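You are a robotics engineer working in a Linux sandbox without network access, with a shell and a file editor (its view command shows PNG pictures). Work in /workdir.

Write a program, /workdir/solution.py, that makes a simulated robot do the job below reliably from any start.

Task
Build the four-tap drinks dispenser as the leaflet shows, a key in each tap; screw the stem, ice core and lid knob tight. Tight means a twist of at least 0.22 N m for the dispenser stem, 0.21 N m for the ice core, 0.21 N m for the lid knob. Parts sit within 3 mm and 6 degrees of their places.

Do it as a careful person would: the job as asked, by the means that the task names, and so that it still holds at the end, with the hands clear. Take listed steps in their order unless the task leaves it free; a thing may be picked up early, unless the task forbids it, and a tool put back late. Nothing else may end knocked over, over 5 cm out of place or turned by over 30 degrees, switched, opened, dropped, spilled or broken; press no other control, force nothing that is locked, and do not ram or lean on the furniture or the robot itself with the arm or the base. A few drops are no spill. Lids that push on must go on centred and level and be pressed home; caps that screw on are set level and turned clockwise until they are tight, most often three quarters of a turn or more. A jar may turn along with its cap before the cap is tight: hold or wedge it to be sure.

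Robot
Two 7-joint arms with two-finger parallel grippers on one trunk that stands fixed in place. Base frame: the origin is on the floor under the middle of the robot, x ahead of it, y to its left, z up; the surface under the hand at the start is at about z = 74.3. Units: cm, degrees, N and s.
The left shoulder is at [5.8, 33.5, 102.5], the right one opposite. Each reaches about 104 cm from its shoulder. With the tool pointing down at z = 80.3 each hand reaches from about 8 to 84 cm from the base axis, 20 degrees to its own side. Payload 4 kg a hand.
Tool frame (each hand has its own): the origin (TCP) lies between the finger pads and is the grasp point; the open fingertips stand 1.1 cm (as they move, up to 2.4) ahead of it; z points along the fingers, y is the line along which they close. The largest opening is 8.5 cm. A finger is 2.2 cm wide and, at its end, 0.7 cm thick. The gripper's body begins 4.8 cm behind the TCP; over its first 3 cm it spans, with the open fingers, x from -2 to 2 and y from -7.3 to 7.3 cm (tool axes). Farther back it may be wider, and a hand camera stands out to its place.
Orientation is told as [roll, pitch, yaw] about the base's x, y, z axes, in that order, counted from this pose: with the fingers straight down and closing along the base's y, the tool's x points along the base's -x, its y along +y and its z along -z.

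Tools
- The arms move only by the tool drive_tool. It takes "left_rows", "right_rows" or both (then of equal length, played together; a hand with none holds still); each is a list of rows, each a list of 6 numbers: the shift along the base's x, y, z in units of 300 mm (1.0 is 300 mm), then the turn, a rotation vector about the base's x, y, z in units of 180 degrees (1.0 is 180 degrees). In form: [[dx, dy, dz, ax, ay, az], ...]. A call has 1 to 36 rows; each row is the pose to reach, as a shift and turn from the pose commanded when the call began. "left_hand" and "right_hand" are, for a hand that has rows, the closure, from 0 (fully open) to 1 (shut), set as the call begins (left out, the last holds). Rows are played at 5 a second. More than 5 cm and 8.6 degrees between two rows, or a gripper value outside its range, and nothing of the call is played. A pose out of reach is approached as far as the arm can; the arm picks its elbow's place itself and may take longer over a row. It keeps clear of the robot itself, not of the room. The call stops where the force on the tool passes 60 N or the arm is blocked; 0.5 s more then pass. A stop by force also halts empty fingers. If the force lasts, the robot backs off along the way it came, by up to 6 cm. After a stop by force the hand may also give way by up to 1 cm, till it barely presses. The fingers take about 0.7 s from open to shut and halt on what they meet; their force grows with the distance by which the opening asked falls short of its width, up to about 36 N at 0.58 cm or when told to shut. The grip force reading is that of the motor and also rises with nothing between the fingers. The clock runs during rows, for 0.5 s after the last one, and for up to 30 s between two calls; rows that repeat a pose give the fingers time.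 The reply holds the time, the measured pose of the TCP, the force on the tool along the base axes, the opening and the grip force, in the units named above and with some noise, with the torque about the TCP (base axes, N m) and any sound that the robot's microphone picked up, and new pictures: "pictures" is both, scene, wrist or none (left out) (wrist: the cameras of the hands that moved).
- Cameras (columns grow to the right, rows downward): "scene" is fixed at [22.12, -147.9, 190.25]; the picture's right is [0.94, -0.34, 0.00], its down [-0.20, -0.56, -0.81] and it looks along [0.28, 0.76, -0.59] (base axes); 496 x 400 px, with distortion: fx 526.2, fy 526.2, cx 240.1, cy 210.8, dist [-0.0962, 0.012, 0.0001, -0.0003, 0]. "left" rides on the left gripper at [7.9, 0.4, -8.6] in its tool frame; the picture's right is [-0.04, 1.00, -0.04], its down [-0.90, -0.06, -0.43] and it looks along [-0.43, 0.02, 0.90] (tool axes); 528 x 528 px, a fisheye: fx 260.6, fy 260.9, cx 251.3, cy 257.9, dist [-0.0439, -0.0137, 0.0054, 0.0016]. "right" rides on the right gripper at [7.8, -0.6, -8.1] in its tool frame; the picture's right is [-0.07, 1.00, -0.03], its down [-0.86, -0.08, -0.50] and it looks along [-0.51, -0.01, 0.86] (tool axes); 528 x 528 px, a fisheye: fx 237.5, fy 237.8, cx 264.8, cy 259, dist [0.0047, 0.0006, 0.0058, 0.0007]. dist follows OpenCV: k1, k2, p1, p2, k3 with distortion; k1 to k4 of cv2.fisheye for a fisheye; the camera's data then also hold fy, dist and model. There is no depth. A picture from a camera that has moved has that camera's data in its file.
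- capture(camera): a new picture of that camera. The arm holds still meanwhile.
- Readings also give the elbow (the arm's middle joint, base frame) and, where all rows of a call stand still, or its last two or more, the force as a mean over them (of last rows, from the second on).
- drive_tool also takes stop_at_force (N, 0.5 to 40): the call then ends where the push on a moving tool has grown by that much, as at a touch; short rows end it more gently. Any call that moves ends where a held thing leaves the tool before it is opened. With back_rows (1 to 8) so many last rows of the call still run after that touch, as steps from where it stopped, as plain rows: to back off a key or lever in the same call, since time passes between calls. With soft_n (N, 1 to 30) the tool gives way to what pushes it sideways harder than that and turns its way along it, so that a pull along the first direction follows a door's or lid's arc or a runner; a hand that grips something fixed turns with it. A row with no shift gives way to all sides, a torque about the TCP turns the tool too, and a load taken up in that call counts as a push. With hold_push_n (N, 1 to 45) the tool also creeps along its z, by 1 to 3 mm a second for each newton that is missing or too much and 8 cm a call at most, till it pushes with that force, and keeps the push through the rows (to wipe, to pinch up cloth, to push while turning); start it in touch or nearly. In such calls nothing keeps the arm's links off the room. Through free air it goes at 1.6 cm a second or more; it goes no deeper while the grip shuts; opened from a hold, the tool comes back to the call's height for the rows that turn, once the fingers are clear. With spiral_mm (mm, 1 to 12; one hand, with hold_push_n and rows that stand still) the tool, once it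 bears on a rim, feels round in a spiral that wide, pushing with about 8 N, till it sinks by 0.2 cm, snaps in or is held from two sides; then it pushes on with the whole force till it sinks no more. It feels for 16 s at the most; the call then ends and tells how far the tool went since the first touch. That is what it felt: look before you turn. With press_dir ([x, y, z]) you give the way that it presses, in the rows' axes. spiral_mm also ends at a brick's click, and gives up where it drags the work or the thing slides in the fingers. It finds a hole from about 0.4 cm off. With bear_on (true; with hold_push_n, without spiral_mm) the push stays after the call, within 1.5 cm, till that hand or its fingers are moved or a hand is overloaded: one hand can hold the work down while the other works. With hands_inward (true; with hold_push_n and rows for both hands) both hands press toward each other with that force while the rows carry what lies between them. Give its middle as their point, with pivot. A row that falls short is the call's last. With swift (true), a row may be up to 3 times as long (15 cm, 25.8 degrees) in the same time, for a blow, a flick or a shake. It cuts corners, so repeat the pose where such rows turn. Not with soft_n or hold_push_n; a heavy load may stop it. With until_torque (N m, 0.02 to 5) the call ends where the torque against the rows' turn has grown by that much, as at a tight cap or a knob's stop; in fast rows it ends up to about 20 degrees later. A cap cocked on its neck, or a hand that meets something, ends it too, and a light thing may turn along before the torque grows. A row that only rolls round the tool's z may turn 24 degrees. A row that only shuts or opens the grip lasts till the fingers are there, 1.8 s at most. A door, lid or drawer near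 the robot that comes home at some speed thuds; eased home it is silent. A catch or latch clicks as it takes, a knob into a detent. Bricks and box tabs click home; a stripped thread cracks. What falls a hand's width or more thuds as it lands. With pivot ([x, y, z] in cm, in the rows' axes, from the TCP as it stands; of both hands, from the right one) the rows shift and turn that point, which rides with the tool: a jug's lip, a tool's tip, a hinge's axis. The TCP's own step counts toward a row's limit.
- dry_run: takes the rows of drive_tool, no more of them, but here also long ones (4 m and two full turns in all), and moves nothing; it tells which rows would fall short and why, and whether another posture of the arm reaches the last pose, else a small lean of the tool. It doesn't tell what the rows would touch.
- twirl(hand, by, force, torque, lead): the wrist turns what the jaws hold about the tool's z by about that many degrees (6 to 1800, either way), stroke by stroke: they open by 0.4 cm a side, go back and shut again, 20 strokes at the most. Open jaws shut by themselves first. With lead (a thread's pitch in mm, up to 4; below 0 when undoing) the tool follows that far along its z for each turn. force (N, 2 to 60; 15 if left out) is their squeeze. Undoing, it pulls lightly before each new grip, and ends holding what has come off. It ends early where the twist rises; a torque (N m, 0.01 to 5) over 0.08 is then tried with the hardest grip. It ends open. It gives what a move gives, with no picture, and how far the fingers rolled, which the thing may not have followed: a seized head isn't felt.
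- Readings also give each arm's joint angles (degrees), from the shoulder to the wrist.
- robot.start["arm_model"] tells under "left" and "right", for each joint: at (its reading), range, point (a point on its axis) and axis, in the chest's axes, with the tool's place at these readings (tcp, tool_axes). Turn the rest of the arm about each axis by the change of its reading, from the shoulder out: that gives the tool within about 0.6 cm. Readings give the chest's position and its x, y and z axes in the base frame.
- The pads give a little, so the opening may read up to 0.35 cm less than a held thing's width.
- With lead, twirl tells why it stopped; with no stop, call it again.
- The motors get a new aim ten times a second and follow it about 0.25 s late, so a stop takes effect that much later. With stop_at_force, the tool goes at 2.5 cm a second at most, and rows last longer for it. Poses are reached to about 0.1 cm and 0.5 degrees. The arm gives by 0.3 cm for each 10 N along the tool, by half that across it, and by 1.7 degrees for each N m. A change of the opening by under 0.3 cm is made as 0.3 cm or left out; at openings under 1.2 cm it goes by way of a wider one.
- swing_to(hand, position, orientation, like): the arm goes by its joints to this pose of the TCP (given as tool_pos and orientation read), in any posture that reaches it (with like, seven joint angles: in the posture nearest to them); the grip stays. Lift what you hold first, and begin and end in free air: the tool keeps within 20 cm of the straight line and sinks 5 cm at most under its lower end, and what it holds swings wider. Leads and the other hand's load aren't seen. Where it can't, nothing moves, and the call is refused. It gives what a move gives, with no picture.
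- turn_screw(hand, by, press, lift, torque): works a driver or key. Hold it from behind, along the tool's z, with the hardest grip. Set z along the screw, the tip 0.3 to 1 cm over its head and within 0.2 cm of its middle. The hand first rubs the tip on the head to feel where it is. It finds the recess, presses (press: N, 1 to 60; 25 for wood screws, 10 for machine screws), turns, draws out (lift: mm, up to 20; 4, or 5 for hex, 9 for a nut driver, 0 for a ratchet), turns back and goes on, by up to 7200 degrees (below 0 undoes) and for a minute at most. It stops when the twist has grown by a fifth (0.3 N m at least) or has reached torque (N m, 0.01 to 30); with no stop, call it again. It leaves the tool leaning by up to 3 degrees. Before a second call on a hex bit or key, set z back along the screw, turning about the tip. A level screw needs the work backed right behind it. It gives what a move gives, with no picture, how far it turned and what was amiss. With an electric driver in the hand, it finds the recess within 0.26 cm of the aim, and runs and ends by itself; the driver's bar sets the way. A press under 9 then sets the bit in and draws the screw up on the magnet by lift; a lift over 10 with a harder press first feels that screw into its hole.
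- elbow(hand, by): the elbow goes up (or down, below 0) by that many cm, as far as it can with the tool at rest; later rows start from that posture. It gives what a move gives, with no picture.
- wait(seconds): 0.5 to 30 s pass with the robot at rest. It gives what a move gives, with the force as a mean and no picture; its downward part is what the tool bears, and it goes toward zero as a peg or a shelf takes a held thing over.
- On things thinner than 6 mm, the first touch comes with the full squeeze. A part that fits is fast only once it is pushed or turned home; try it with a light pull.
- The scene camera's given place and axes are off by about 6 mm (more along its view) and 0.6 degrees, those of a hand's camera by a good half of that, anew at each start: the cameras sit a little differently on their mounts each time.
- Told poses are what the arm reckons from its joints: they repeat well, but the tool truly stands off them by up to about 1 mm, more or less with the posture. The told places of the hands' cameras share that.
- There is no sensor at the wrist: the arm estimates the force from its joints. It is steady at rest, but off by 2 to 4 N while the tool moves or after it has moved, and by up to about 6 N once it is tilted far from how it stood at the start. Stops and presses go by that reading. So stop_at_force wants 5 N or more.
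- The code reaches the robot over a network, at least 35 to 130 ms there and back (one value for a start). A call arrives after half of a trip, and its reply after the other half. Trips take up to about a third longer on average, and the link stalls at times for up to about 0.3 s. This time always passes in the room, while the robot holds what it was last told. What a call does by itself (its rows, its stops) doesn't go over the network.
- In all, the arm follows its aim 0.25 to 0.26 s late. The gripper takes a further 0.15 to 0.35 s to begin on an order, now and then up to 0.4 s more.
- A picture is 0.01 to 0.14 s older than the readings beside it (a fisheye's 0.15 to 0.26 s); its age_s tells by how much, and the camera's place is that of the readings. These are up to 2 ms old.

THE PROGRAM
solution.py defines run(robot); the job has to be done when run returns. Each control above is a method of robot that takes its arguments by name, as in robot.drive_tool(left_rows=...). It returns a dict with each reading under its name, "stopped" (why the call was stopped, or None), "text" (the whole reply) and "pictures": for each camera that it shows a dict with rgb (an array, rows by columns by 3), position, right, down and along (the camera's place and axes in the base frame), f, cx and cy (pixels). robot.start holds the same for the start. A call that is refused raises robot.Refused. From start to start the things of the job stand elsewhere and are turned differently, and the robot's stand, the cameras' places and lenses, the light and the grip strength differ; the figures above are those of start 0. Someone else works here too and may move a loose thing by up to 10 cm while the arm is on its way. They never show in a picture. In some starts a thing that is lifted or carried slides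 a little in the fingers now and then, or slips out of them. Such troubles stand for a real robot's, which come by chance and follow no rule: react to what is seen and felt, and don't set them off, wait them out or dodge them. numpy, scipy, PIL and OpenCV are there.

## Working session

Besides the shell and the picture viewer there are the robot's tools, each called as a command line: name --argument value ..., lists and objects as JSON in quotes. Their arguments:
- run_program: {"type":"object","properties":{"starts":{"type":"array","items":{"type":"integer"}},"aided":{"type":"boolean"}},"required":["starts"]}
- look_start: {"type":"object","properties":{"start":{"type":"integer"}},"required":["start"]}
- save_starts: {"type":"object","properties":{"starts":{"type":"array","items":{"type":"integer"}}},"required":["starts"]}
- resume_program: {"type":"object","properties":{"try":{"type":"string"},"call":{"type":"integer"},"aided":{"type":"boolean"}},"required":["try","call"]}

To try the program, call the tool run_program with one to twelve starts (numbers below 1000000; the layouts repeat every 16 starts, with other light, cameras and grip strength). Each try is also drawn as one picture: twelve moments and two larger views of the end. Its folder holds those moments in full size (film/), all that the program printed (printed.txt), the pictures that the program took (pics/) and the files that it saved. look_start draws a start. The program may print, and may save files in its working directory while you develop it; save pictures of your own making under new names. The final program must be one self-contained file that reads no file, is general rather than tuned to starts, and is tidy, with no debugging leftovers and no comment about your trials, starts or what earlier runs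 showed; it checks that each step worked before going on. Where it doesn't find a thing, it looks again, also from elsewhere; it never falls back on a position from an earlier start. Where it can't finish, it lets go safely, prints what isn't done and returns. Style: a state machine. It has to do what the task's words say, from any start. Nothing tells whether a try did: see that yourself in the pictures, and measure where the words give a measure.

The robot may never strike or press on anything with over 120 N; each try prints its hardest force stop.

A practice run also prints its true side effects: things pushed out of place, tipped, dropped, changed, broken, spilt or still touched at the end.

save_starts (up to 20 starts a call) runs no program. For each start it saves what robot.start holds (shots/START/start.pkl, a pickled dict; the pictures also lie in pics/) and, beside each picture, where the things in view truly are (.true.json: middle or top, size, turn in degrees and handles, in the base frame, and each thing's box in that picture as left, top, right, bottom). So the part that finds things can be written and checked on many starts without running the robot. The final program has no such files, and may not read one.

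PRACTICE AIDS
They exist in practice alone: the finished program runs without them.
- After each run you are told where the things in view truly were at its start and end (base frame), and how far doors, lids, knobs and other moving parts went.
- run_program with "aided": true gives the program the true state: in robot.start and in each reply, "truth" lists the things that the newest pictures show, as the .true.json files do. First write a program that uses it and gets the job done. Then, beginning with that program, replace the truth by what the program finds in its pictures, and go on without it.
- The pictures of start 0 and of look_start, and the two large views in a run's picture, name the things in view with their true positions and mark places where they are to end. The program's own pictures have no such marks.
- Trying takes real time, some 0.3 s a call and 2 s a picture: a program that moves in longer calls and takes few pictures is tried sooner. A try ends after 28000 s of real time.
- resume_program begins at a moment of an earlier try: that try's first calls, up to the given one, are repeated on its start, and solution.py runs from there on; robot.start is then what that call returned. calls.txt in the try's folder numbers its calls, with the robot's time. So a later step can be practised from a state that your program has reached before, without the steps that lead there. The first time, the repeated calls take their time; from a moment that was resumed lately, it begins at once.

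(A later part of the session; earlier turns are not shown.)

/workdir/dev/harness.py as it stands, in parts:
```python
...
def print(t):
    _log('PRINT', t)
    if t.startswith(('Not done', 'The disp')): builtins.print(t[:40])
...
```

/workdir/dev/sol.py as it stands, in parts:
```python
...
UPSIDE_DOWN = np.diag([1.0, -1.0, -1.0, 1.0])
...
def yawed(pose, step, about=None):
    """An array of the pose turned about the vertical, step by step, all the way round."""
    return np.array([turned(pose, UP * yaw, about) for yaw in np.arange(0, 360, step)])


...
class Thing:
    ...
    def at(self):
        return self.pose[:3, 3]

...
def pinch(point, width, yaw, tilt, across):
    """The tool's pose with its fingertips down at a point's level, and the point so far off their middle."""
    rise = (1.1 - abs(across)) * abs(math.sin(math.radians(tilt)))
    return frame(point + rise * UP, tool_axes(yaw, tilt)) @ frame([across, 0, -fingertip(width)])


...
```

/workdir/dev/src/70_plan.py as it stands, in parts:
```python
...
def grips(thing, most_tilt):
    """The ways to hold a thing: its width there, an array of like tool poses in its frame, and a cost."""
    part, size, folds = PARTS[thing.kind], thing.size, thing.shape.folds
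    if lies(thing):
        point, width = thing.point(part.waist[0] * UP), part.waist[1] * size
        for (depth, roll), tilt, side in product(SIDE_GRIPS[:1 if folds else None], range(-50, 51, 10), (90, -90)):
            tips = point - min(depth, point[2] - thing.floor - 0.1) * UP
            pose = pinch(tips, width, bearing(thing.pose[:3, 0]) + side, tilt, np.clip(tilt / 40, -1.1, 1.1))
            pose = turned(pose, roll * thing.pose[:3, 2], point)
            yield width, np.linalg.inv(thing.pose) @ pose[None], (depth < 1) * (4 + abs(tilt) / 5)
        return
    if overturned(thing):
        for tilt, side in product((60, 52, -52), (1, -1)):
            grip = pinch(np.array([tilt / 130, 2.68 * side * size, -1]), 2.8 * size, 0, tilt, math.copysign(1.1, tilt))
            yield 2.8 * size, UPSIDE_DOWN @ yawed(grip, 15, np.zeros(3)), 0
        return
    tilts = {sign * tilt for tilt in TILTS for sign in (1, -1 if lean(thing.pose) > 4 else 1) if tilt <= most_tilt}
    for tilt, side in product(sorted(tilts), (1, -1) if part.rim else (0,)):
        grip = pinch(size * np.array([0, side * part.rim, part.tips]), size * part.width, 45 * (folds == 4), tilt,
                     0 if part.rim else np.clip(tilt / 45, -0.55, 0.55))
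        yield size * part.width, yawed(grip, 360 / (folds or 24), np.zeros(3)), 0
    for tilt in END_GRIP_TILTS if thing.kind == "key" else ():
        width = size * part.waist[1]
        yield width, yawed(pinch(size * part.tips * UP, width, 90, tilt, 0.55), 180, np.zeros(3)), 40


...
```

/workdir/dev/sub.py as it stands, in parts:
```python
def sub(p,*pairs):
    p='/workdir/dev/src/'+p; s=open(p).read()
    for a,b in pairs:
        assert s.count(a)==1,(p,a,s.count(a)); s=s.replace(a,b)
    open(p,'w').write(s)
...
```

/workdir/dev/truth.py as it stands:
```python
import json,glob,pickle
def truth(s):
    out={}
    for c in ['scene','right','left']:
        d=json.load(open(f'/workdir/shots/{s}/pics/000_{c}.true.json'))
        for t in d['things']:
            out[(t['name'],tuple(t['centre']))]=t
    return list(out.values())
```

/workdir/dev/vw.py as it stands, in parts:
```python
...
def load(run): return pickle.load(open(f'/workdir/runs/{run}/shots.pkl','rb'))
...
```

```bash
cd /workdir/dev; cat resume.py; cat harness.py; cat build.sh; cat lg.py; cat v.py; ls ../runs | tail -20
```

```text
"""resume.py run n [state] [drops]: solution.py that goes on from picture n of a run; prints the call to resume from"""
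from lab import *
import base64,zlib,subprocess
run=sys.argv[1].replace('_','_start'); n=int(sys.argv[2]); P=pk(run); s=P[n]; S=scene_at(run,n)
mounts={x['side']:x['mount'].tolist() for x in P}
things=[(k,p.tolist(),'b' if m and s['state']=='check' else w) for k,p,w,m in s['things']]
if os.environ.get('SCENE'):
    Z=pickle.load(open(os.environ['SCENE'],'rb')); things=[(t.kind,t.pose.tolist(),c) for c,L in zip('lbf',(Z.loose,Z.built,Z.fixtures)) for t in L]
D=dict(things=things,size=float(s['size']),z=float(s['z']),margins=S.table.margins.round(1).tolist(),leaflet=S.leaflet.tolist(),mounts=mounts,side=s['side'])
subprocess.run(['./build.sh','dev']+sys.argv[4:])
open('/workdir/solution.py','a').write(f'''
import base64,zlib
def run(robot):
    D=pickle.loads(zlib.decompress(base64.b64decode({base64.b64encode(zlib.compress(pickle.dumps(D)))!r})))
    robot.start.setdefault('arm_model',{{s:{{'point':[0,[5.8,y,0]]}} for s,y in(('left',33.5),('right',-33.5))}})
    _ST['rng']=np.random.default_rng({np.random.randint(999)}); _ST['drops']=list(_DROPS)
    b=Builder(robot); S=b.scene=Scene.__new__(Scene); S.size=D['size']; S.lost=[]; S.leaflet=np.array(D['leaflet'])
    S.loose,S.built,S.fixtures=([Thing(k,np.array(p),S.size) for k,p,w in D['things'] if w==c] for c in 'lbf')
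    S.table=Table.__new__(Table); S.table.z=D['z']; S.table.margins=np.array(D['margins'],np.float32)
    for a in b.body.arms:
        a.mount[:]=D['mounts'][a.side]; a.ask_gap(a.gap)
        if a.side==D['side']: b.arm=a
    b.planner=Planner(S,b.body.arms); b.survey=lambda:State.{(sys.argv[3:] or ['PLAN'])[0]}
    _plan=b.plan; b.plan=lambda: State.DONE if b.progress>={os.environ.get('UNTIL',99)} else _plan()
    b.run()
''')
print('resume from call',s['call'],s['state'],s['kind']); print(subprocess.run(f"grep -E '^ *{s['call']}\\b' /workdir/runs/{run}/calls.txt | cut -c1-150; grep -E ' c{s['call']} ' /workdir/runs/{run}/log.txt | cut -c1-60",shell=True,capture_output=True,text=True).stdout)


# ================================================================ practice harness (not part of the program)
import pickle, os, traceback, time as _time
_LOG = open('log.txt', 'w', buffering=1)
_NAMES = {'dispenser foot':'foot','tap key':'key','rubber seal':'seal','glass globe':'globe','strainer ring':'strainer','dispenser lid':'lid','dispenser stem':'stem','lid knob':'knob'}
np.set_printoptions(precision=2, suppress=True, linewidth=200)
import builtins
def _log(*a): builtins.print(*a, file=_LOG)
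def print(t):
    _log('PRINT', t)
    if t.startswith(('Not done', 'The disp')): builtins.print(t[:40])
_ST = dict(n=0, shots=0, b=None, state='', truth=None)
_call = Body.call
def call(self, control, **a):
    _ST['n'] += 1
    try: return _call(self, control, **a)
    finally:
        r = self.reply; h = a.get('hand') or ('right' if 'right_rows' in a else 'left')
        if r.get('pictures'): _ST['truth'] = r.get('truth')
        extra = {k: v for k, v in r.items() if not k.startswith(('left', 'right', 'chest', 'time_s', 'text', 'truth', 'pictures', 'stopped', 'stops so', 'arm_model'))}
        opts = {k: v for k, v in a.items() if not k.startswith(('left', 'right', 'pictures', 'hand', 'like', 'position', 'orientation'))}
        _log(f"   c{_ST['n']} t{r['time_s']} {h[0]} {len(a.get(h + '_rows', [])) or control} {opts or ''} {r[h + '_tool_pos']} {r[h + '_orientation']} F{r[h + '_ft_force']} T{r[h + '_ft_torque']} g{r[h + '_finger_gap']}/{r[h + '_grasp_force']} q{np.round(r[h + '_joint angles']).astype(int).tolist()} {r['stopped'] or ''} {extra or ''}".replace(', ', ' '))
Body.call = call
_view = Arm.view
def view(self):
    b = _ST['b']; v = _view(self); v.number = _ST['shots']; _ST['shots'] += 1
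    with open('shots.pk', 'ab') as f:
        pickle.dump(dict(side=self.side, picture=dict(self.body.reply['pictures'][self.side]), tool=self.pose, gap=self.gap, truth=self.body.reply.get('truth'), mount=self.mount.copy(), state=_ST['state'], call=_ST['n'],
                         kind=b.move.thing.kind if b.move else None, held=b.held, goal=b.move.goal if b.move else None, size=b.scene.size if b.scene else 1, z=b.scene.table.z if b.scene else 0,
                         things=[(t.kind, t.pose, 'b' if t in b.scene.built else 'l' if t in b.scene.loose else 'f', bool(b.move) and t is b.move.thing) for t in b.scene.things] if b.scene else []), f)
    return v
Arm.view = view
def _err(t):
    c = [x for x in _ST['truth'] or [] if _NAMES.get(x['name'], x['name']) == t.kind]
    if not c: return ''
    x = min(c, key=lambda x: np.linalg.norm(x['centre'] - t.middle))
    return f"err{t.middle - x['centre']} tilt {x['tilt']}"
_settle = settle
def settle(thing, views, *a, **k):
    r = _settle(thing, views, *a, **k)
    if _ST['state'] not in ('survey', 'find') and (not _ST.get('rev') or r.match < .3): _log(f"   fit v{[v.number for v in views]} {r.kind} m{r.match:.2f} d{r.at - thing.at} {_err(r)}")
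    return r
_review = Scene.review
def review(self, *a):
    _ST['rev'] = 1; _review(self, *a); _ST['rev'] = 0
Scene.review = review
_refit = refit_held
def refit_held(thing, view, *a):
    r = _refit(thing, view, *a); R = view.tool[:3, :3]
    _log(f"   hold v{view.number} {r.kind} m{match(thing, [view]):.2f} {_err(thing)}" + ('' if r is thing else f" SLID m{r.match:.2f} d{(r.middle - thing.middle) @ R} a{turn_vector(r.pose[:3, :3] @ thing.pose[:3, :3].T) @ R} {_err(r)}"))
    return r
def _wrap(name):
    f = getattr(Builder, name)
    def g(self):
        _ST['b'] = self; _ST['state'] = name; t0 = _time.process_time()
        try: r = f(self)
        except Exception as e:
            _log(f'!! {name} {self.step.kind}: {e!r}')
            if not isinstance(e, Setback): _log(traceback.format_exc())
            raise
        m = self.move
        if name == 'survey': _log('SURVEY', round(self.scene.size, 3), round(self.scene.table.z, 2), [a.mount for a in self.body.arms], ' '.join(f'{t.kind[-4:]} {t.match:.2f}' for t in self.scene.things))
        elif name == 'plan' and r is State.APPROACH: _log(f"PLAN {m.thing.kind} {m.arm.side} {m.thing.at} -> {'seat' if m.to_seat else 'spot'} {m.goal[:3, 3]} tilt {np.linalg.norm(yaw_and_tilt(m.grip)[1]):.0f} cost {m.cost:.1f}")
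        elif name in ('find', 'recover'): _log(f' {name.upper()} -> {r.name} cpu {_time.process_time() - t0:.0f}')
        return r
    setattr(Builder, name, g)
for _s in State:
    if hasattr(Builder, _s.name.lower()): _wrap(_s.name.lower())
_regain = Scene.regain
def regain(self, views):
    before = list(self.things); _regain(self, views)
    for t in self.things:
        if t not in before: _log(f" FOUND v{[v.number for v in views]} {t.kind} m{t.match:.2f} lean {lean(t.pose):.0f} rise {t.floor - self.table.z:.1f} {_err(t)}")
Scene.regain = regain
_play = Body.play
def play(self, paths, pictures='none', **o):
    b = _ST['b']
    if 'rng' not in _ST:
        _ST['rng'] = np.random.default_rng(int(np.asarray(self.robot.start['pictures']['scene']['rgb']).sum())); _ST['drops'] = list(_ST['rng'].permutation(_DROPS))[:_NDROPS]
    if _ST['state'] == 'aim' and b.move.thing.kind in _ST['drops'] and lean(b.origin) < 4 and len(paths[b.arm]) > 6:
        rng, arm, path = _ST['rng'], b.arm, paths[b.arm]; _ST['drops'].remove(b.move.thing.kind)
        k = int(rng.integers(2, min(9, len(path) - 2)))
        tip = turned(path[k], heading(rng.uniform(0, 360)) * rng.choice([0, 8, 20]))
        _play(self, {arm: path[:k + 1] + straight(path[k], tip)})
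        arm.ask_gap(b.move.width + 1.5)
        try: _play(self, {arm: [shifted(tip, (path[k + 1] - path[k])[:3, 3] * s) for s in (0.5, 1, 1.5)] + [shifted(tip, (path[k + 1] - path[k])[:3, 3] * 1.5)] * 3})
        except Slipped: pass
        _log(f'DROP {b.move.thing.kind} row {k} from {b.carried().at}')
        raise Slipped('dropped')
    return _play(self, paths, pictures, **o)
Body.play = play
_rk = Scene.review_keys
def review_keys(self, views):
    _ST['state'] = 'find'; _rk(self, views); _ST['state'] = 'inspect'; ring = self.named('tap ring'); T = _ST['truth'] or []
    r = [t for t in T if t['name'] == 'tap ring']
    _log(f" KEYS v{[v.number for v in views]} ring {wrap(bearing(ring.pose[:3, 0]) - r[0]['yaw'], 90) if r else 0:.1f}", *[f"{bearing(k.at - ring.at):.0f}:{wrap(bearing(k.pose[:3, 0]) - bearing(ring.pose[:3, 0]), 90):.1f}/" + ''.join(f"{wrap(t['yaw'] - r[0]['yaw'], 90):.0f}" for t in T if r and t['name'] == 'tap key' and np.linalg.norm(t['centre'] - k.middle) < 1) for k in self.built if k.kind == 'key'])
Scene.review_keys = review_keys
#!/bin/sh
# build.sh: dev/sol.py only; build.sh dev ['stem,key' [n]]: solution.py with harness (drops n of these kinds); build.sh final: clean solution.py
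cd /workdir && cat dev/src/*.py > dev/sol.py
[ "$1" = dev ] && cat dev/sol.py dev/harness.py > solution.py && echo "_DROPS, _NDROPS = '$2'.split(','), ${3:-99}" >> solution.py
[ "$1" = final ] && cp dev/sol.py solution.py
python -m py_compile dev/sol.py; rm -rf dev/__pycache__
"""lg.py run pattern before after [nth]: compact log lines round the nth match"""
import sys,re
run,pat,b,a=sys.argv[1:5]; n=int(sys.argv[5]) if len(sys.argv)>5 else 0
L=open(f"/workdir/runs/{run.replace('_','_start')}/log.txt").read().split('\n')
i=[k for k,l in enumerate(L) if re.search(pat,l)][n]
for l in L[max(0,i-int(b)):i+int(a)+1]:
    if '-q' not in sys.argv: l=re.sub(r' q\[.*? (-?\d+)\]',r' q\1',l)
    l=re.sub(r'stopped in row (\d+) \(\w+ hand\): ',r'STOP\1 ',l); l=re.sub(r"[{}']| t\d+\.\d|; the commanded.*|stop_at_|hold_|until_",'',l)
    print(re.sub(' +',' ',l)[:190])
"""v.py run:n,n,... [run:n..] [-z]: pictures of a run (with -z zoomed on the part with its overlay)"""
from lab import *
ims=[]; Z='-z' in sys.argv
for a in sys.argv[1:]:
    if ':' not in a: continue
    run,ns=a.split(':'); S=pk(run.replace('_','_start'))
    for n in map(int,ns.split(',')):
        s=S[n]; im=overlay(pv(s),mine(s),400,pad=30) if Z and mine(s) else s['picture']['rgb'].copy()
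        cv2.putText(im,f"{run}:{n} {s['state']} {s['kind']}",(4,14),0,.45,(255,255,0)); ims.append(im)
show(ims,min(4,len(ims)))
055_start91
056_start80
057_start58
058_start71
059_start73
060_start100
060_start101
060_start102
060_start103
060_start92
060_start93
060_start94
060_start95
060_start96
060_start97
060_start98
060_start99
061_start92
061_start93
062_start92
```

```bash
cd /workdir/dev; grep -vE '^   (fit|hold)' ../runs/062_start92/log.txt | sed -E 's/ q\[.*\]//; s/ t[0-9]+\.[0-9]//' | cut -c1-170 | grep -nE 'PLAN|FOUND|PRINT|!!|FIND|RECOVER' | head -60
```

```text
1:PLAN strainer right [ 70.5  -33.19  74.58] -> spot [ 64.5  -24.31  76.79] tilt 120 cost 3.8
8:!! lift foot: Slipped('it is no longer in the fingers')
9:PRINT foot, lift: it is no longer in the fingers
12: RECOVER -> PLAN cpu 0
16: FOUND v[4, 5, 6] strainer m0.86 lean 179 rise 0.0 
17: FIND -> PLAN cpu 4
18:PLAN strainer right [ 71.14 -31.52  74.54] -> spot [ 64.5  -24.31  76.79] tilt 120 cost 2.6
33: FOUND v[12, 13, 14] strainer m0.87 lean 178 rise 0.0 
34: FOUND v[12, 13, 14] knob m0.76 lean 0 rise 0.0 
35: FIND -> PLAN cpu 8
36:PLAN strainer right [ 65.72 -30.55  74.56] -> spot [ 64.5  -24.31  76.79] tilt 120 cost 3.2
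42:!! grasp foot: Setback('the fingers did not close on it')
43:PRINT foot, grasp: the fingers did not close on it
46: RECOVER -> PLAN cpu 0
50: FOUND v[17, 18, 19] strainer m0.87 lean 179 rise 0.0 
51: FIND -> PLAN cpu 4
52:PLAN strainer right [ 65.25 -30.    74.53] -> spot [ 64.16 -22.91  76.79] tilt 128 cost 5.0
59:!! lift foot: Slipped('it is no longer in the fingers')
60:PRINT foot, lift: it is no longer in the fingers
63: RECOVER -> PLAN cpu 0
67: FOUND v[24, 25, 26] strainer m0.87 lean 179 rise 0.0 
68: FIND -> PLAN cpu 4
69:PLAN strainer right [ 64.13 -28.96  74.52] -> spot [ 64.16 -22.91  76.79] tilt 120 cost 5.7
76:!! lift foot: Slipped('it is no longer in the fingers')
77:PRINT foot, lift: it is no longer in the fingers
80: RECOVER -> PLAN cpu 0
84: FOUND v[31, 32, 33] strainer m0.87 lean 179 rise 0.0 
85: FIND -> PLAN cpu 5
86:PLAN strainer right [ 62.63 -29.57  74.52] -> spot [59.52  2.48 76.79] tilt 128 cost 6.9
103: FOUND v[39, 40, 41] strainer m0.70 lean 0 rise 0.0 err[ 0.   -0.05 -0.13] tilt 0
104: FIND -> PLAN cpu 5
106:PLAN foot right [ 76.12 -17.6   73.04] -> seat [ 58.   -53.    73.04] tilt 45 cost 2.9
```

```bash
cd /workdir/dev; python lg.py 062_92 'PLAN strainer' 0 22 1; echo; python lg.py 062_92 'PLAN strainer' 0 22 5
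```

```text
PLAN strainer right [ 71.14 -31.52 74.54] -> spot [ 64.5 -24.31 76.79] tilt 120 cost 2.6
 c12 r 14 [69.97 -28.52 87.4] [0.4 58.8 165.3] F[1.1 2.0 0.9] T[0.0 0.16 -0.14] g6.47/0.2 q111 
 fit v[7] strainer m0.84 d[-0.05 -0.02 -0. ] 
 c13 r 6 [69.85 -28.53 79.7] [0.3 58.8 165.3] F[1.9 1.6 0.6] T[-0.03 0.0 -0.16] g6.47/0.1 q92 
 fit v[8] strainer m0.77 d[ 0.01 -0.01 -0. ] 
 c14 r 4 [69.85 -28.54 79.71] [0.3 58.8 165.3] F[1.9 1.5 0.7] T[-0.02 0.02 -0.15] g4.49/0.2 q93 
 c15 r 3 force: 12 [69.98 -28.51 76.07] [0.6 59.2 165.5] F[2.1 1.3 5.6] T[-0.14 0.05 -0.13] g4.52/0.0 q86 
 c16 r 6 [70.0 -28.45 76.12] [0.9 59.3 166.1] F[2.1 2.7 7.9] T[-0.15 0.08 -0.33] g2.52/35.6 q86 
 c17 r 4 [69.89 -28.49 79.16] [1.0 58.8 166.2] F[1.9 1.5 0.1] T[-0.06 0.08 -0.26] g2.52/35.9 q86 
 hold v10 strainer m0.05 err[ 0.78 -0.09 -0.06] tilt 180 SLID m0.33 d[-0.02 0. -0.4 ] a[ -0. -13.57 0. ] err[0.44 0. 0.13] tilt 180
 c18 r 31 [61.91 -22.75 81.35] [-0.1 -36.0 -89.9] F[2.2 0.0 0.7] T[0.14 0.21 -0.09] g2.52/35.9 q79 
 hold v11 strainer m0.31 err[-0.09 0.08 -0.43] tilt 85
 c19 r 6 [61.92 -22.72 80.29] [-0.1 -36.0 -89.9] F[2.2 0.5 -0.3] T[0.03 0.28 -0.17] g2.52/35.7 q79 
 c20 r 13 force: 6 [61.87 -22.69 78.01] [0.0 -36.1 -90.0] F[2.0 1.1 4.5] T[0.12 0.32 -0.07] g2.52/35.6 q78 
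 c21 r 4 [61.88 -22.71 77.83] [-0.5 -35.9 -89.7] F[2.6 -0.8 0.3] T[0.17 0.29 -0.35] g3.87/0.1 q78 
 c22 r 30 [61.97 -13.7 77.82] [-0.6 -35.9 -89.6] F[1.7 -0.3 -0.9] T[0.0 0.12 -0.08] g3.87/0.1 q71 
 c23 r 27 [60.55 -8.45 94.05] [-0.1 25.8 163.0] F[0.4 0.8 0.3] T[-0.09 0.11 -0.12] g0.0/28.9 q-10 
 c24 r 11 [50.61 -26.95 94.04] [0.2 26.2 -171.4] F[2.1 1.2 0.0] T[-0.04 0.36 -0.15] g0.0/28.7 q51 
 c25 r 11 [65.45 -41.97 93.99] [0.2 26.0 -146.9] F[1.5 1.1 -1.3] T[-0.13 0.11 0.03] g0.0/28.3 q90 
 FOUND v[12, 13, 14] strainer m0.87 lean 178 rise 0.0 
 FOUND v[12, 13, 14] knob m0.76 lean 0 rise 0.0 
 FIND -> PLAN cpu 8
PLAN strainer right [ 65.72 -30.55 74.56] -> spot [ 64.5 -24.31 76.79] tilt 120 cost 3.2

PLAN strainer right [ 62.63 -29.57 74.52] -> spot [59.52 2.48 76.79] tilt 128 cost 6.9
 c58 r 15 [62.61 -26.48 87.41] [0.5 52.1 150.6] F[0.9 1.0 0.6] T[0.01 0.14 -0.18] g6.57/0.1 q68 
 fit v[34] strainer m0.86 d[-0.06 -0.04 -0. ] 
 c59 r 6 [62.47 -26.58 79.89] [0.7 52.1 150.6] F[1.3 2.5 0.9] T[-0.18 0.15 -0.23] g6.57/0.1 q65 
 fit v[35] strainer m0.79 d[-0.03 0.02 -0. ] 
 c60 r 4 [62.46 -26.48 79.87] [0.6 52.1 150.1] F[1.5 0.6 -0.2] T[-0.01 0.07 -0.24] g4.56/0.0 q65 
 c61 r 3 force: 12 [62.54 -26.58 76.0] [0.8 52.3 150.2] F[2.6 0.7 3.7] T[-0.09 0.05 0.0] g4.56/0.0 q62 
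 c62 r 6 [62.49 -26.59 75.99] [1.3 52.2 150.7] F[1.6 0.6 3.8] T[-0.11 -0.02 -0.12] g2.6/35.2 q62 
 c63 r 4 [62.46 -26.54 79.34] [1.2 52.0 150.6] F[0.5 0.9 -1.4] T[-0.12 -0.14 -0.28] g2.6/35.9 q63 
 hold v37 strainer m0.09 err[ 0.69 -0.37 -0.07] tilt 179 SLID m0.36 d[-0.1 0. -0.31] a[ -0. -14.59 0. ] err[ 0.42 -0.21 0.05] tilt 179
 c64 r 36 [56.62 1.68 81.96] [-0.1 -43.4 -44.7] F[1.8 1.1 -0.1] T[-0.09 0.15 -0.17] g2.6/36.2 q92 
 c65 r 3 [56.57 1.73 81.01] [-0.1 -43.4 -44.7] F[0.9 1.2 0.6] T[-0.1 0.13 -0.06] g2.6/36.3 q92 
 hold v38 strainer m0.28 err[-0.03 -0.02 -0.33] tilt 85 SLID m0.41 d[-0.11 -0. -0.11] a[-0. 2.99 -0. ] err[-0.03 -0.02 -0.17] tilt 85
 c66 r 6 [56.54 1.79 79.76] [0.1 -46.2 -44.8] F[1.4 2.1 1.1] T[-0.22 0.25 -0.19] g2.6/35.5 q89 
 c67 r 13 force: 6 [56.58 1.86 77.66] [0.2 -46.3 -44.9] F[1.5 0.6 2.2] T[0.09 0.06 -0.1] g2.6/35.4 q87 STOP13 the force on the tool changed by as much as was asked
 c68 r 4 [56.57 1.86 77.66] [0.2 -46.3 -44.9] F[1.7 0.8 1.1] T[0.08 0.08 -0.1] g3.96/0.1 q87 
 c69 r 30 [50.17 8.17 77.65] [0.1 -46.3 -44.8] F[1.4 1.4 0.5] T[-0.04 0.08 -0.21] g3.96/0.1 q82 
 c70 r 32 [37.95 -65.09 108.02] [-0.3 5.0 140.0] F[1.3 0.4 -0.2] T[-0.02 0.21 -0.06] g3.96/0.1 q38 
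 c71 l 18 [67.25 17.43 94.0] [0.1 26.1 125.0] F[2.4 1.6 -1.8] T[-0.44 0.54 0.05] g0.0/19.1 q57 
 c72 l 11 [47.9 9.15 94.07] [0.2 26.3 149.8] F[1.5 2.6 -1.1] T[-0.23 0.42 -0.07] g0.0/18.8 q6 
 c73 l 10 [50.21 -11.81 94.03] [-0.3 26.1 174.7] F[-1.4 1.8 -2.6] T[-0.37 -0.03 -0.01] g0.0/18.8 q-46 
 FOUND v[39, 40, 41] strainer m0.70 lean 0 rise 0.0 err[ 0. -0.05 -0.13] tilt 0
 FIND -> PLAN cpu 5
```

```bash
cd /workdir/dev; python v.py 062_92:9,10,11,12,36,37,38,39; cat src/30_shapes.py | sed -n 150,188p
```

```text
    "drip grid": Shape(BLACK, Lathe(
        [(1.25, 0), (7.6, 0), (7.6, 1.15), (1.8, 1.15), (1.8, 2.3), (1.25, 2.3)],
        [(7.6, 1.15), (1.8, 2.3), (1.25, 2.3)])),
    "stem": Shape(BRASS, Lathe(
        [(0, 0), (1.58, 0), (1.58, 0.6), (1.25, 1.5), (1.5, 3.0), (1.5, 5.2), (1.25, 6.1), (1.68, 6.8), (1.68, 7.35),
         (0.45, 7.35), (0.45, 11.6), (0, 11.6)], [(1.58, 0), (1.68, 7.35), (0.42, 11.6)]), leans=LYING),
    "tap ring": Shape(
        STEEL, Lathe([(0.54, 1.8), (2.43, 1.8), (2.43, 3.6), (0.54, 3.6)], [(2.43, 3.6), (0.54, 3.6)]),
        *[Lathe([(0, 0), (0.35, 0), (0.35, 1.3), (0.92, 1.5), (0.92, 3.6), (0.57, 3.6), (0.57, 1.9), (0, 1.9)],
                [(0.92, 3.6), (0.57, 3.6)], tap, outline=False) for tap in TAPS],
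        *[Lathe([(0, 0.9), (0.35, 0.9), (0.35, 4.4), (0, 4.4)], (), tap @ frame(2.7 * UP, turn([0, -90, 0])))
          for tap in TAPS], folds=4, leans=(12, 26)),
    "tap": Shape(STEEL, Lathe([(0.57, 1.9), (0.92, 1.9), (0.92, 3.6), (0.57, 3.6)], [(0.92, 3.6), (0.57, 3.6)],
                              outline=False)),
    "key": Shape(BLACK, Box(1.2, 0.33, 2.15, 3.55, 0.22), KEY_SHANK, folds=2, leans=(104, 81)),
    "key from above": Shape(BLACK, Blade(1.2, 0.33, 2.15, 3.58, 0.24), KEY_SHANK, folds=2),
    "seal": Shape(RUBBER, Lathe(
        [(0.54, 0), (2.28, 0), (2.28, 0.5), (0.54, 0.5)], [(2.28, 0), (2.28, 0.5), (0.54, 0.5)])),
    "globe": Shape(GLASS, Lathe(
        [(0.54, 0), (4.8, 0), (4.8, 8.1), (4.45, 8.1), (4.45, 0.5), (0.54, 0.5)],
        [(4.8, 7.55), (4.8, 7.15), (4.45, 0.5), (0.54, 0.5)]), leans=(12, 24, 78, 90, 102)),
    "ice core": Shape(STEEL, Lathe(
        [(0, 0), (1.47, 0), (1.47, 9.25), (0.36, 9.25), (0.36, 11.9), (0, 11.9)],
        [(1.5, 0), (1.42, 9.25), (0.3, 11.9)]), leans=LYING),
    "strainer": Shape(BRASS, Lathe(
        [(1.63, 0), (4.1, 0), (4.1, 0.2), (2.03, 0.2), (2.03, 1.5), (1.63, 1.5)],
        [(4.1, 0), (4.1, 0.2), (2.03, 0.2), (2.03, 1.5), (1.63, 1.5), (1.63, 0)]), leans=(12, 24, 36, 48, 165, 180)),
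    "lid": Shape(BRASS, Lathe(
        [(0.45, 0), (4.3, 0), (4.3, 0.6), (5.05, 0.6), (5.05, 0.9), (3.6, 1.8), (1.32, 2.5), (1.32, 3.7), (0.45, 3.7)],
        [(5.05, 0.9), (1.32, 2.5), (1.32, 3.7), (0.45, 3.7)])),
    "knob": Shape(BLACK, Lathe(
        [(0, 0), (1.08, 0), (1.08, 1.4), (1.5, 1.7), (1.5, 2.6), (1.1, 2.95), (0, 3.0)],
        [(1.08, 0), (1.5, 1.7), (1.5, 2.6)]), leans=(90, 76, 180)),
    "key block": Shape(WOOD, Box(8.5, 1.9, 0, 1.7), folds=2),
    "seal rest": Shape(WOOD, Lathe([(0, 0), (4.0, 0), (4.0, 1.1), (0, 1.1)])),
}
KEY_SLOTS = [(x, 0, 0.4) for x in (-6.4, -2.13, 2.13, 6.4)]
```

View /workdir/pics/m.png

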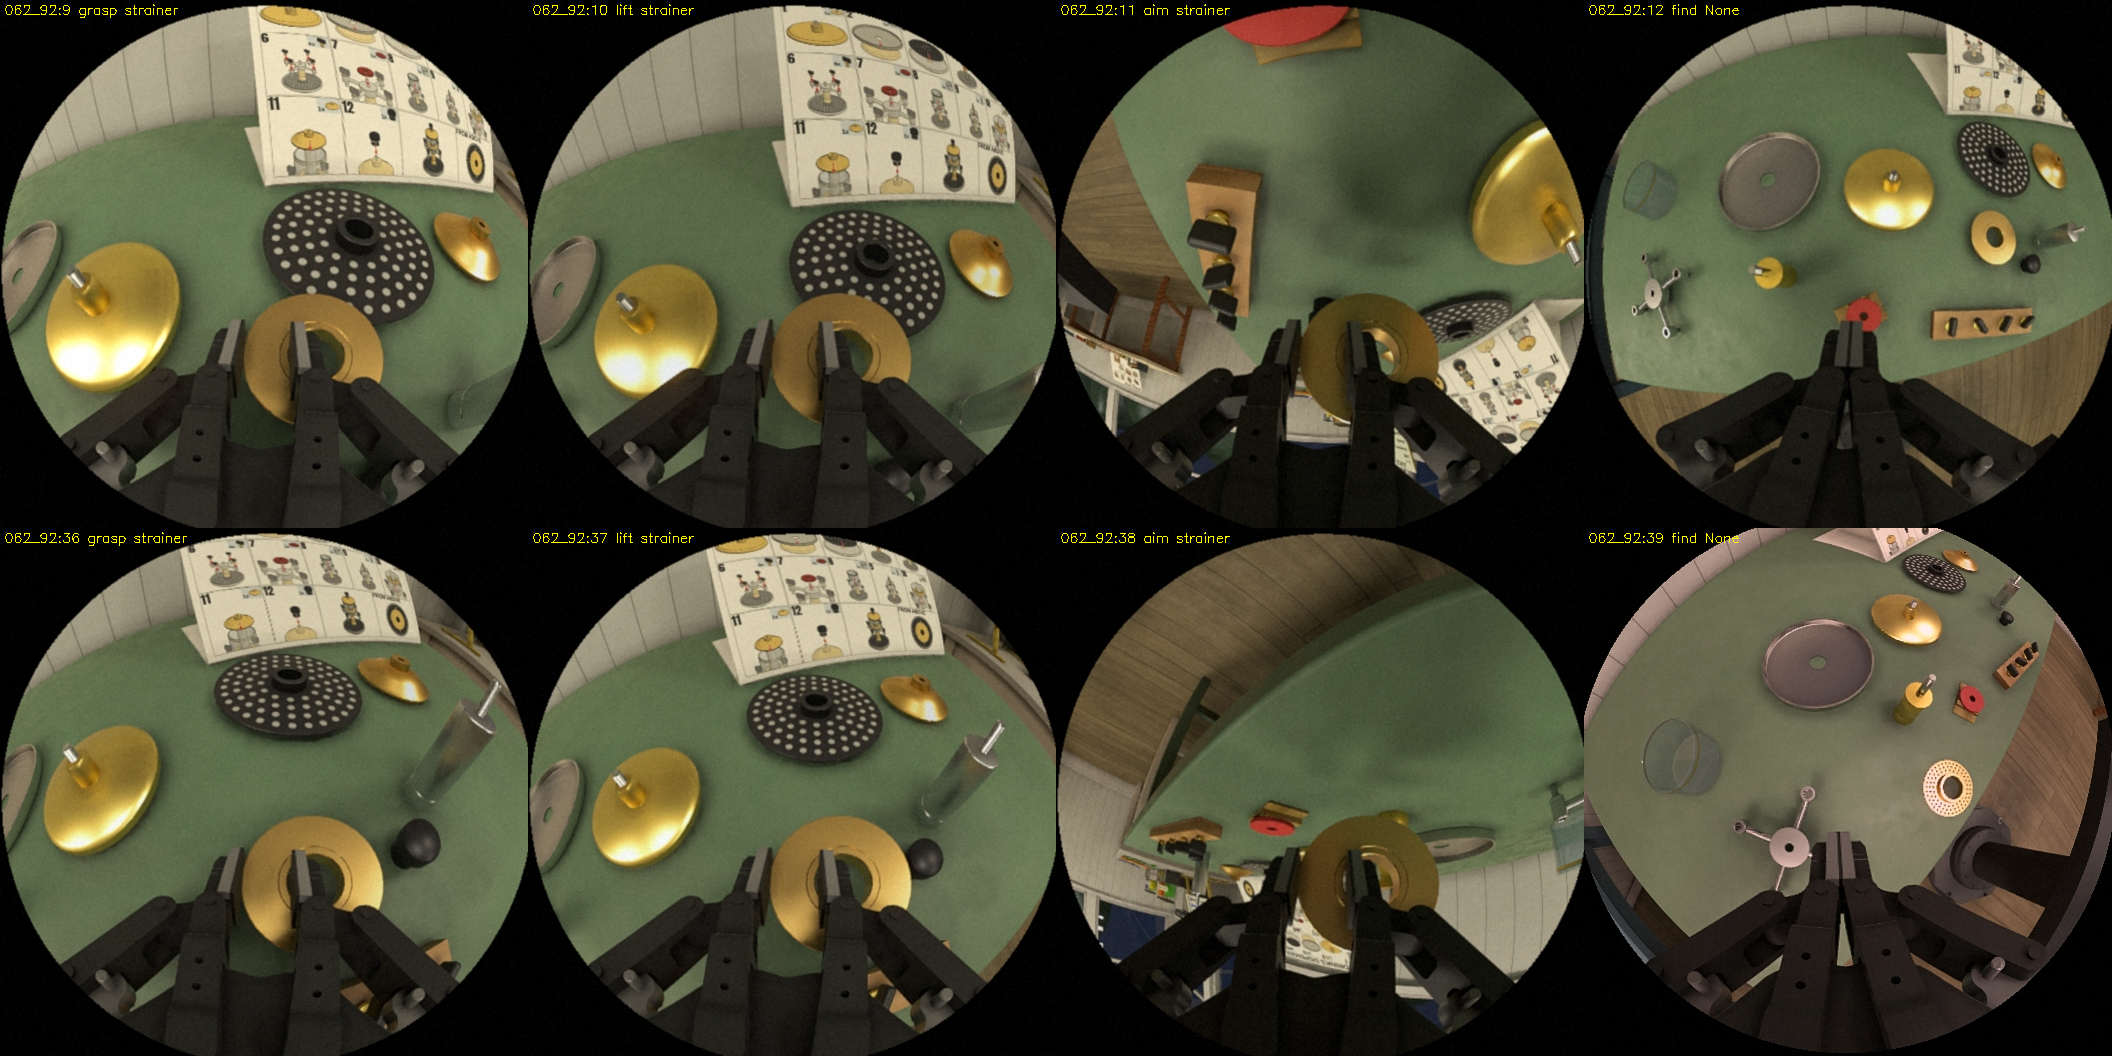

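```bash
cd /workdir/dev; python - <<'E'
from lab import *
g=pinch(np.array([60/130,2.68,-1]),2.8,0,60,1.1); print(g.round(2))
E
sed -n 1,60p src/40_fit.py; grep -n "def refit_held" -A32 src/40_fit.py
```

```text
[[-0.5   0.   -0.87  1.97]
 [ 0.    1.    0.    2.68]
 [ 0.87  0.   -0.5   1.14]
 [ 0.    0.    0.    1.  ]]
# ---------------------------------------------------------------- fitting shapes to pictures

@dataclass(eq=False)
class Thing:
    """A part at its true size, where it is believed to be."""
    kind: str
    pose: np.ndarray
    size: float
    match: float = 0.0

    @property
    def shape(self):
        return SHAPES[self.kind]

    @property
    def at(self):
        return self.pose[:3, 3]

    @property
    def middle(self):
        return self.point(UP * self.shape.height / 2)

    @property
    def top(self):
        return self.point(UP * self.shape.height)

    @property
    def floor(self):
        """The height of its lowest point."""
        return self.point(self.shape.skin)[:, 2].min()

    @property
    def radius(self):
        """How far it reaches from its middle, seen from above."""
        return np.linalg.norm((self.point(self.shape.skin) - self.middle)[:, :2], axis=1).max()

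    @property
    def certain(self):
        """Whether it matches the pictures too well to be something else."""
        faint = self.shape.tint == GLASS or (self.kind == "key" and lean(self.pose) > 45)
        return self.match > (0.31 if faint else 0.42)

    def point(self, local):
        return place(self.pose, np.asarray(local) * self.size)

    def local(self, points):
        return (points - self.at) @ self.pose[:3, :3] / self.size

    def moved(self, pose):
        return Thing(self.kind, pose, self.size)

    def resting(self, spot):
        """The thing as it is turned, resting on a level with its middle over a spot of that level."""
        return self.moved(shifted(self.pose, spot - np.r_[self.middle[:2], self.floor]))

    def pillars(self):
        """Upright pillars (x, y, radius, top) that together enclose the thing."""
        discs = self.shape.discs
        middles, radii = self.point(discs[:, :3]), discs[:, 6] * self.size
        rise = np.linalg.norm(discs[:, 3:6] @ self.pose[:2, :3].T, axis=1)
192:def refit_held(thing, view, pivot, play):
193-    """A held thing as it was, unless the view shows that it has slid down or swung about the pivot.
194-
195-    The play tells how far it can do so, along and about: the pads, the closing line, the vertical.
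196-    """
197-    closing, play = view.tool[:3, 1], np.array(play, float)
198-    axes = np.array([unit(np.cross(closing, UP)), closing, UP])
199-    shares = np.array(list(product(*[np.linspace(-1, 1, 25) if free else [0] for free in play])))
200-    shares = shares[shares[:, 2] < 0.2]
201-    slides, swings = (shares * play)[:, :3] @ axes, (shares * play)[:, 3:] @ axes
202-    points, across = thing.edges(view)
203-    tried = pivot + slides[:, None] + (points - pivot) @ turn(-swings)
204-    n = np.argmax(edge_support(view, tried, across).mean(1) - 0.06 * np.linalg.norm(shares, axis=1))
205-    found = thing.moved(shifted(turned(thing.pose, swings[n], pivot), slides[n]))
206-    found = refine(found, [view], play / 10, (), axes, pivot + slides[n])
207-    doubt = min(0.01 + 0.3 * np.linalg.norm(shares[n]), 0.07)
208-    return found if found.match > match(thing, [view]) + doubt else thing
209-
210-
211-def best_views(thing, views, count):
212-    """The nearest views that show nearly all of a thing."""
213-    skin = thing.point(thing.shape.skin[::3])
214-    showing = [view for view in views if view.sees(skin).mean() > 0.85]
215-    return sorted(showing, key=lambda view: np.linalg.norm(view.eye - thing.middle))[:count]
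216-
217-
```

```bash
cd /workdir/dev; python - <<'E'
from sub import *
sub('70_plan.py',("""            grip = pinch(np.array([tilt / 130, 2.68 * side * size, -1]), 2.8 * size, 0, tilt, math.copysign(1.1, tilt))
            yield 2.8 * size, UPSIDE_DOWN @ yawed(grip, 15, np.zeros(3)), 0
""","""            grip = pinch(np.array([-tilt / 150, 2.8 * side * size, -0.9]), 2.6 * size, 0, tilt, 1.1 * np.sign(tilt))
            yield 2.6 * size, UPSIDE_DOWN @ yawed(grip, 15, np.zeros(3)), 0
"""))
E
./build.sh; SCENE=s92.pkl UNTIL=1 python resume.py 061_92 15
```

```text
resume from call 12 approach strainer
12 63.7 s drive_tool
   c12 t63.7 r 6  [54.45 -51.25 79.71] [0.2 -0.2 164.9] F[1.
```

resume_program --try "060_start92" --call 22 --aided true

```text
start 92: the program ran to its end; ended at 165 s after 24 calls; force stops 0; side effects: none; picture: runs/063_start92/film.png
truly, at the start (base frame, cm): dispenser foot middle [76.1, -17.6, 75.7], turned -75.0 degrees; drip pan middle [82.7, -1.0, 73.9], turned -100.0 degrees; drip grid middle [77.8, -37.2, 74.2], turned -89.0 degrees; tap ring middle [70.9, 21.9, 74.9], turned -76.0 degrees; tap key middle [56.2, -19.9, 75.2], turned -21.0 degrees; tap key middle [55.0, -23.9, 75.2], turned -159.0 degrees; tap key middle [53.8, -27.9, 75.2], turned 134.0 degrees; tap key middle [52.7, -31.9, 75.2], turned 109.0 degrees; rubber seal middle [60.4, -9.6, 74.4], turned 99.0 degrees; glass globe middle [89.2, 21.3, 77.0], turned -144.0 degrees; strainer ring middle [54.5, -51.3, 73.9], turned -92.0 degrees; dispenser lid middle [76.2, -52.0, 74.9], turned -101.0 degrees; dispenser stem middle [68.0, -0.9, 78.7], turned -95.0 degrees; ice core middle [63.0, -40.5, 78.9], turned -100.0 degrees; lid knob middle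 [61.8, -32.8, 74.6], turned -93.0 degrees; key block middle [54.4, -25.9, 73.9], turned -106.0 degrees
truly, at the end (base frame, cm): dispenser foot middle [58.0, -52.9, 75.8], turned -90.0 degrees; drip pan middle [82.7, -1.0, 73.9], turned -100.0 degrees; drip grid middle [78.3, -37.5, 74.2], turned -90.0 degrees; tap ring middle [70.9, 21.9, 74.9], turned -76.0 degrees; tap key middle [56.2, -19.9, 75.2], turned -21.0 degrees; tap key middle [55.0, -23.9, 75.2], turned -159.0 degrees; tap key middle [53.8, -27.9, 75.2], turned 134.0 degrees; tap key middle [52.7, -31.9, 75.2], turned 109.0 degrees; rubber seal middle [60.4, -9.6, 74.4], turned 99.0 degrees; glass globe middle [89.2, 21.3, 77.0], turned -144.0 degrees; strainer ring middle [62.8, -25.3, 73.9], turned 80.0 degrees; dispenser lid middle [76.2, -52.0, 74.9], turned -101.0 degrees; dispenser stem middle [68.0, -0.9, 78.7], turned -95.0 degrees; ice core middle [63.0, -40.5, 78.9], turned -100.0 degrees; lid knob middle [61.7, -33.1, 74.6], turned -95.0 degrees; key block middle [54.4, -25.9, 73.9], turned -106.0 degrees
```

```bash
cd /workdir/dev; python lg.py 063_92 'PLAN strainer' 0 22 0
```

```text
PLAN strainer right [ 70.5 -33.19 74.58] -> spot [ 64.68 -24.34 76.79] tilt 120 cost 5.5
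 c1 r 16 [68.08 -34.98 87.64] [-2.5 61.9 147.8] F[2.1 3.1 1.2] T[-0.04 0.2 -0.35] g6.53/0.0 q3 
 fit v[0] strainer m0.88 d[ 0.01 -0. 0. ] err[ 0.03 0.01 -0.15] tilt 175
 c2 r 4 [68.14 -35.04 83.4] [-2.7 62.3 147.6] F[0.2 1.8 1.9] T[-0.02 0.0 -0.13] g6.53/0.0 q-3 
 fit v[1] strainer m0.85 d[ 0. -0.08 0. ] err[ 0.04 -0.07 -0.15] tilt 175
 c3 r 4 [68.14 -35.02 83.39] [-2.7 62.3 147.1] F[2.4 2.0 1.3] T[-0.15 0.17 -0.38] g4.32/0.1 q-3 
 c4 r 5 force: 12 [68.13 -35.07 75.74] [-2.6 61.8 147.1] F[1.9 1.8 0.3] T[0.03 0.03 -0.21] g4.32/0.1 q-9 
 c5 r 6 [68.12 -35.07 75.88] [-2.9 61.9 146.9] F[1.8 1.3 3.5] T[0.03 0.09 -0.33] g2.56/35.3 q-9 
 c6 r 4 [68.09 -35.04 79.29] [-2.6 61.8 147.2] F[2.0 1.4 0.6] T[0.01 0.17 -0.4] g2.56/36.0 q-6 
 hold v3 strainer m0.56 err[ 0.17 -0.05 -0.15] tilt 175
 c7 r 33 [66.89 -22.72 81.4] [41.4 -44.8 -125.6] F[2.8 0.1 1.4] T[0.27 0.15 -0.34] g2.31/35.4 q48 
 hold v4 strainer m0.24 err[ 0.02 0.73 -0.11] tilt 67
 c8 r 6 [66.84 -22.78 80.36] [41.4 -44.9 -125.6] F[2.0 0.7 0.1] T[0.1 0.15 -0.43] g2.31/35.2 q47 
 c9 r 12 force: 6 [66.94 -22.73 78.25] [41.5 -45.0 -125.7] F[2.9 1.6 3.5] T[-0.13 0.37 -0.46] g2.31/35.9 q46 
 c10 r 4 [66.85 -22.74 78.14] [41.4 -44.5 -125.6] F[3.2 1.3 0.6] T[0.05 0.2 -0.54] g3.76/0.0 q46 
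 c11 r 30 [64.44 -14.08 87.37] [41.4 -44.5 -125.6] F[1.0 0.9 0.2] T[0.11 -0.07 -0.26] g3.76/0.0 q47 
 c12 r 23 [60.68 -8.43 94.01] [-0.1 25.9 163.2] F[1.4 0.4 0.4] T[-0.03 0.22 -0.07] g0.0/29.3 q-10 
 c13 r 10 [50.68 -27.01 94.08] [0.1 26.1 -171.9] F[1.0 0.5 0.5] T[-0.05 0.19 0.0] g0.0/29.6 q53 
 c14 r 11 [65.53 -41.97 94.01] [0.0 26.0 -146.7] F[1.5 0.9 -0.3] T[-0.17 0.17 0.03] g0.0/29.3 q90 
 FOUND v[5, 6, 7] strainer m0.73 lean 0 rise 0.0 err[ 0.04 0.02 -0.13] tilt 0
 FIND -> PLAN cpu 5
PLAN foot right [ 76.12 -17.6 73.04] -> seat [ 58. -53. 73.04] tilt 45 cost 2.9
 c15 r 13 [75.17 -18.53 81.64] [-0.1 44.8 -135.1] F[0.6 1.6 -0.5] T[0.01 -0.06 0.15] g6.53/0.1 q117 
```

```bash
cd /workdir/dev; sed -i "s/b.planner=Planner(S,b.body.arms); b.survey/b.shaken={bool(os.environ.get('SHAKEN'))}; b.planner=Planner(S,b.body.arms); b.survey/" resume.py; SHAKEN=1 SCENE=s93.pkl python resume.py 061_93 85 INSPECT; sed -n 230,260p ../runs/060_start93/calls.txt | tr '\n' ';'; python - <<'E'
from lab import *
Z=pickle.load(open('s93.pkl','rb'))
for c,L in zip('lbf',(Z.loose,Z.built,Z.fixtures)): print(c,[(t.kind,t.at.round(1).tolist()) for t in L])
E
```

```text
resume from call 223 inspect None
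223 651.5 s drive_tool
   c223 t651.5 r 20  [72.37 -21.89 94.71] [0.4 -0.2 119.2] F

230 656.3 s drive_tool;231 658.5 s drive_tool;232 659.7 s drive_tool;233 661.9 s drive_tool;234 662.9 s drive_tool;235 663.7 s drive_tool;236 666.1 s drive_tool;237 667.3 s drive_tool;238 669.5 s drive_tool;239 671.0 s drive_tool;240 675.4 s drive_tool;241 679.5 s drive_tool;242 682.8 s drive_tool;243 687.3 s drive_tool;244 698.4 s drive_tool;245 701.0 s drive_tool;246 703.8 s drive_tool;247 705.5 s drive_tool;248 710.3 s drive_tool;249 712.9 s drive_tool;250 715.5 s drive_tool;251 716.7 s drive_tool;252 720.1 s drive_tool;253 724.6 s drive_tool;254 727.9 s drive_tool;255 732.4 s drive_tool;256 744.3 s drive_tool;257 747.1 s drive_tool;258 750.2 s drive_tool;259 767.7 s drive_tool;260 769.8 s drive_tool;l [('lid', [69.1, -69.4, 73.0]), ('strainer', [47.3, -57.7, 73.0]), ('knob', [56.6, -44.4, 73.0])]
b [('foot', [65.1, -31.1, 73.0]), ('drip pan', [65.1, -31.1, 74.6]), ('drip grid', [65.1, -31.0, 74.9]), ('stem', [65.0, -31.0, 77.2]), ('tap ring', [65.1, -31.1, 83.0]), ('seal', [65.0, -31.1, 86.8]), ('globe', [65.1, -31.1, 87.3]), ('ice core', [65.0, -31.0, 87.8]), ('key', [69.5, -25.4, 85.0]), ('key', [59.5, -26.7, 85.0]), ('key', [60.8, -36.7, 85.0]), ('key', [70.8, -35.4, 85.0])]
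f [('key block', [46.9, -40.0, 73.0]), ('seal rest', [54.4, -20.9, 73.0])]
```

resume_program --try "060_start93" --call 239 --aided true

```text
start 93: the program ran to its end; ended at 1068 s after 114 calls; force stops 0; side effects: none; picture: runs/064_start93/film.png
truly, at the start (base frame, cm): dispenser foot middle [65.3, -27.9, 75.9], turned -84.0 degrees; drip pan middle [80.5, -10.5, 73.8], turned -96.0 degrees; drip grid middle [70.8, -52.1, 74.2], turned -93.0 degrees; tap ring middle [67.1, 7.6, 74.9], turned -39.0 degrees; tap key middle [47.5, -33.3, 75.3], turned 179.0 degrees; tap key middle [47.1, -37.7, 75.3], turned -150.0 degrees; tap key middle [46.7, -42.2, 75.3], turned -115.0 degrees; tap key middle [46.2, -46.7, 75.3], turned -157.0 degrees; rubber seal middle [54.4, -21.0, 74.5], turned 86.0 degrees; glass globe middle [89.7, 6.8, 77.3], turned -107.0 degrees; strainer ring middle [47.2, -57.8, 73.8], turned -92.0 degrees; dispenser lid middle [69.0, -69.4, 75.0], turned -115.0 degrees; dispenser stem middle [60.0, -7.9, 79.1], turned -104.0 degrees; ice core middle [53.0, -49.1, 79.3], turned -102.0 degrees; lid knob middle [56.6, -44.4, 74.6], turned -80.0 degrees; key block middle [46.9, -40.0, 73.9], turned -95.0 degrees
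truly, at the end (base frame, cm): dispenser foot middle [65.1, -31.0, 75.9], turned -84.0 degrees; drip pan middle [65.1, -31.1, 75.4], turned -67.0 degrees; drip grid middle [65.2, -31.1, 76.1], turned -76.0 degrees; tap ring middle [65.2, -31.1, 85.0], turned -39.0 degrees; tap key middle [60.7, -36.6, 87.0], turned 141.0 degrees; tap key middle [69.7, -25.5, 87.0], turned 140.0 degrees; tap key middle [70.7, -35.5, 87.0], turned -129.0 degrees; tap key middle [59.6, -26.6, 87.0], turned -129.0 degrees; rubber seal middle [65.1, -31.1, 87.1], turned 65.0 degrees; glass globe middle [65.1, -31.1, 91.6], turned -146.0 degrees; strainer ring middle [65.1, -31.0, 88.7], turned -60.0 degrees; dispenser lid middle [65.0, -31.0, 97.2], turned -99.0 degrees; dispenser stem middle [65.1, -31.0, 83.4], turned 126.0 degrees; ice core middle [65.1, -31.0, 94.1], turned 120.0 degrees; lid knob middle [65.1, -31.0, 100.8], turned 112.0 degrees; key block middle [46.9, -40.0, 73.9], turned -95.0 degrees
The dispenser is built.
```

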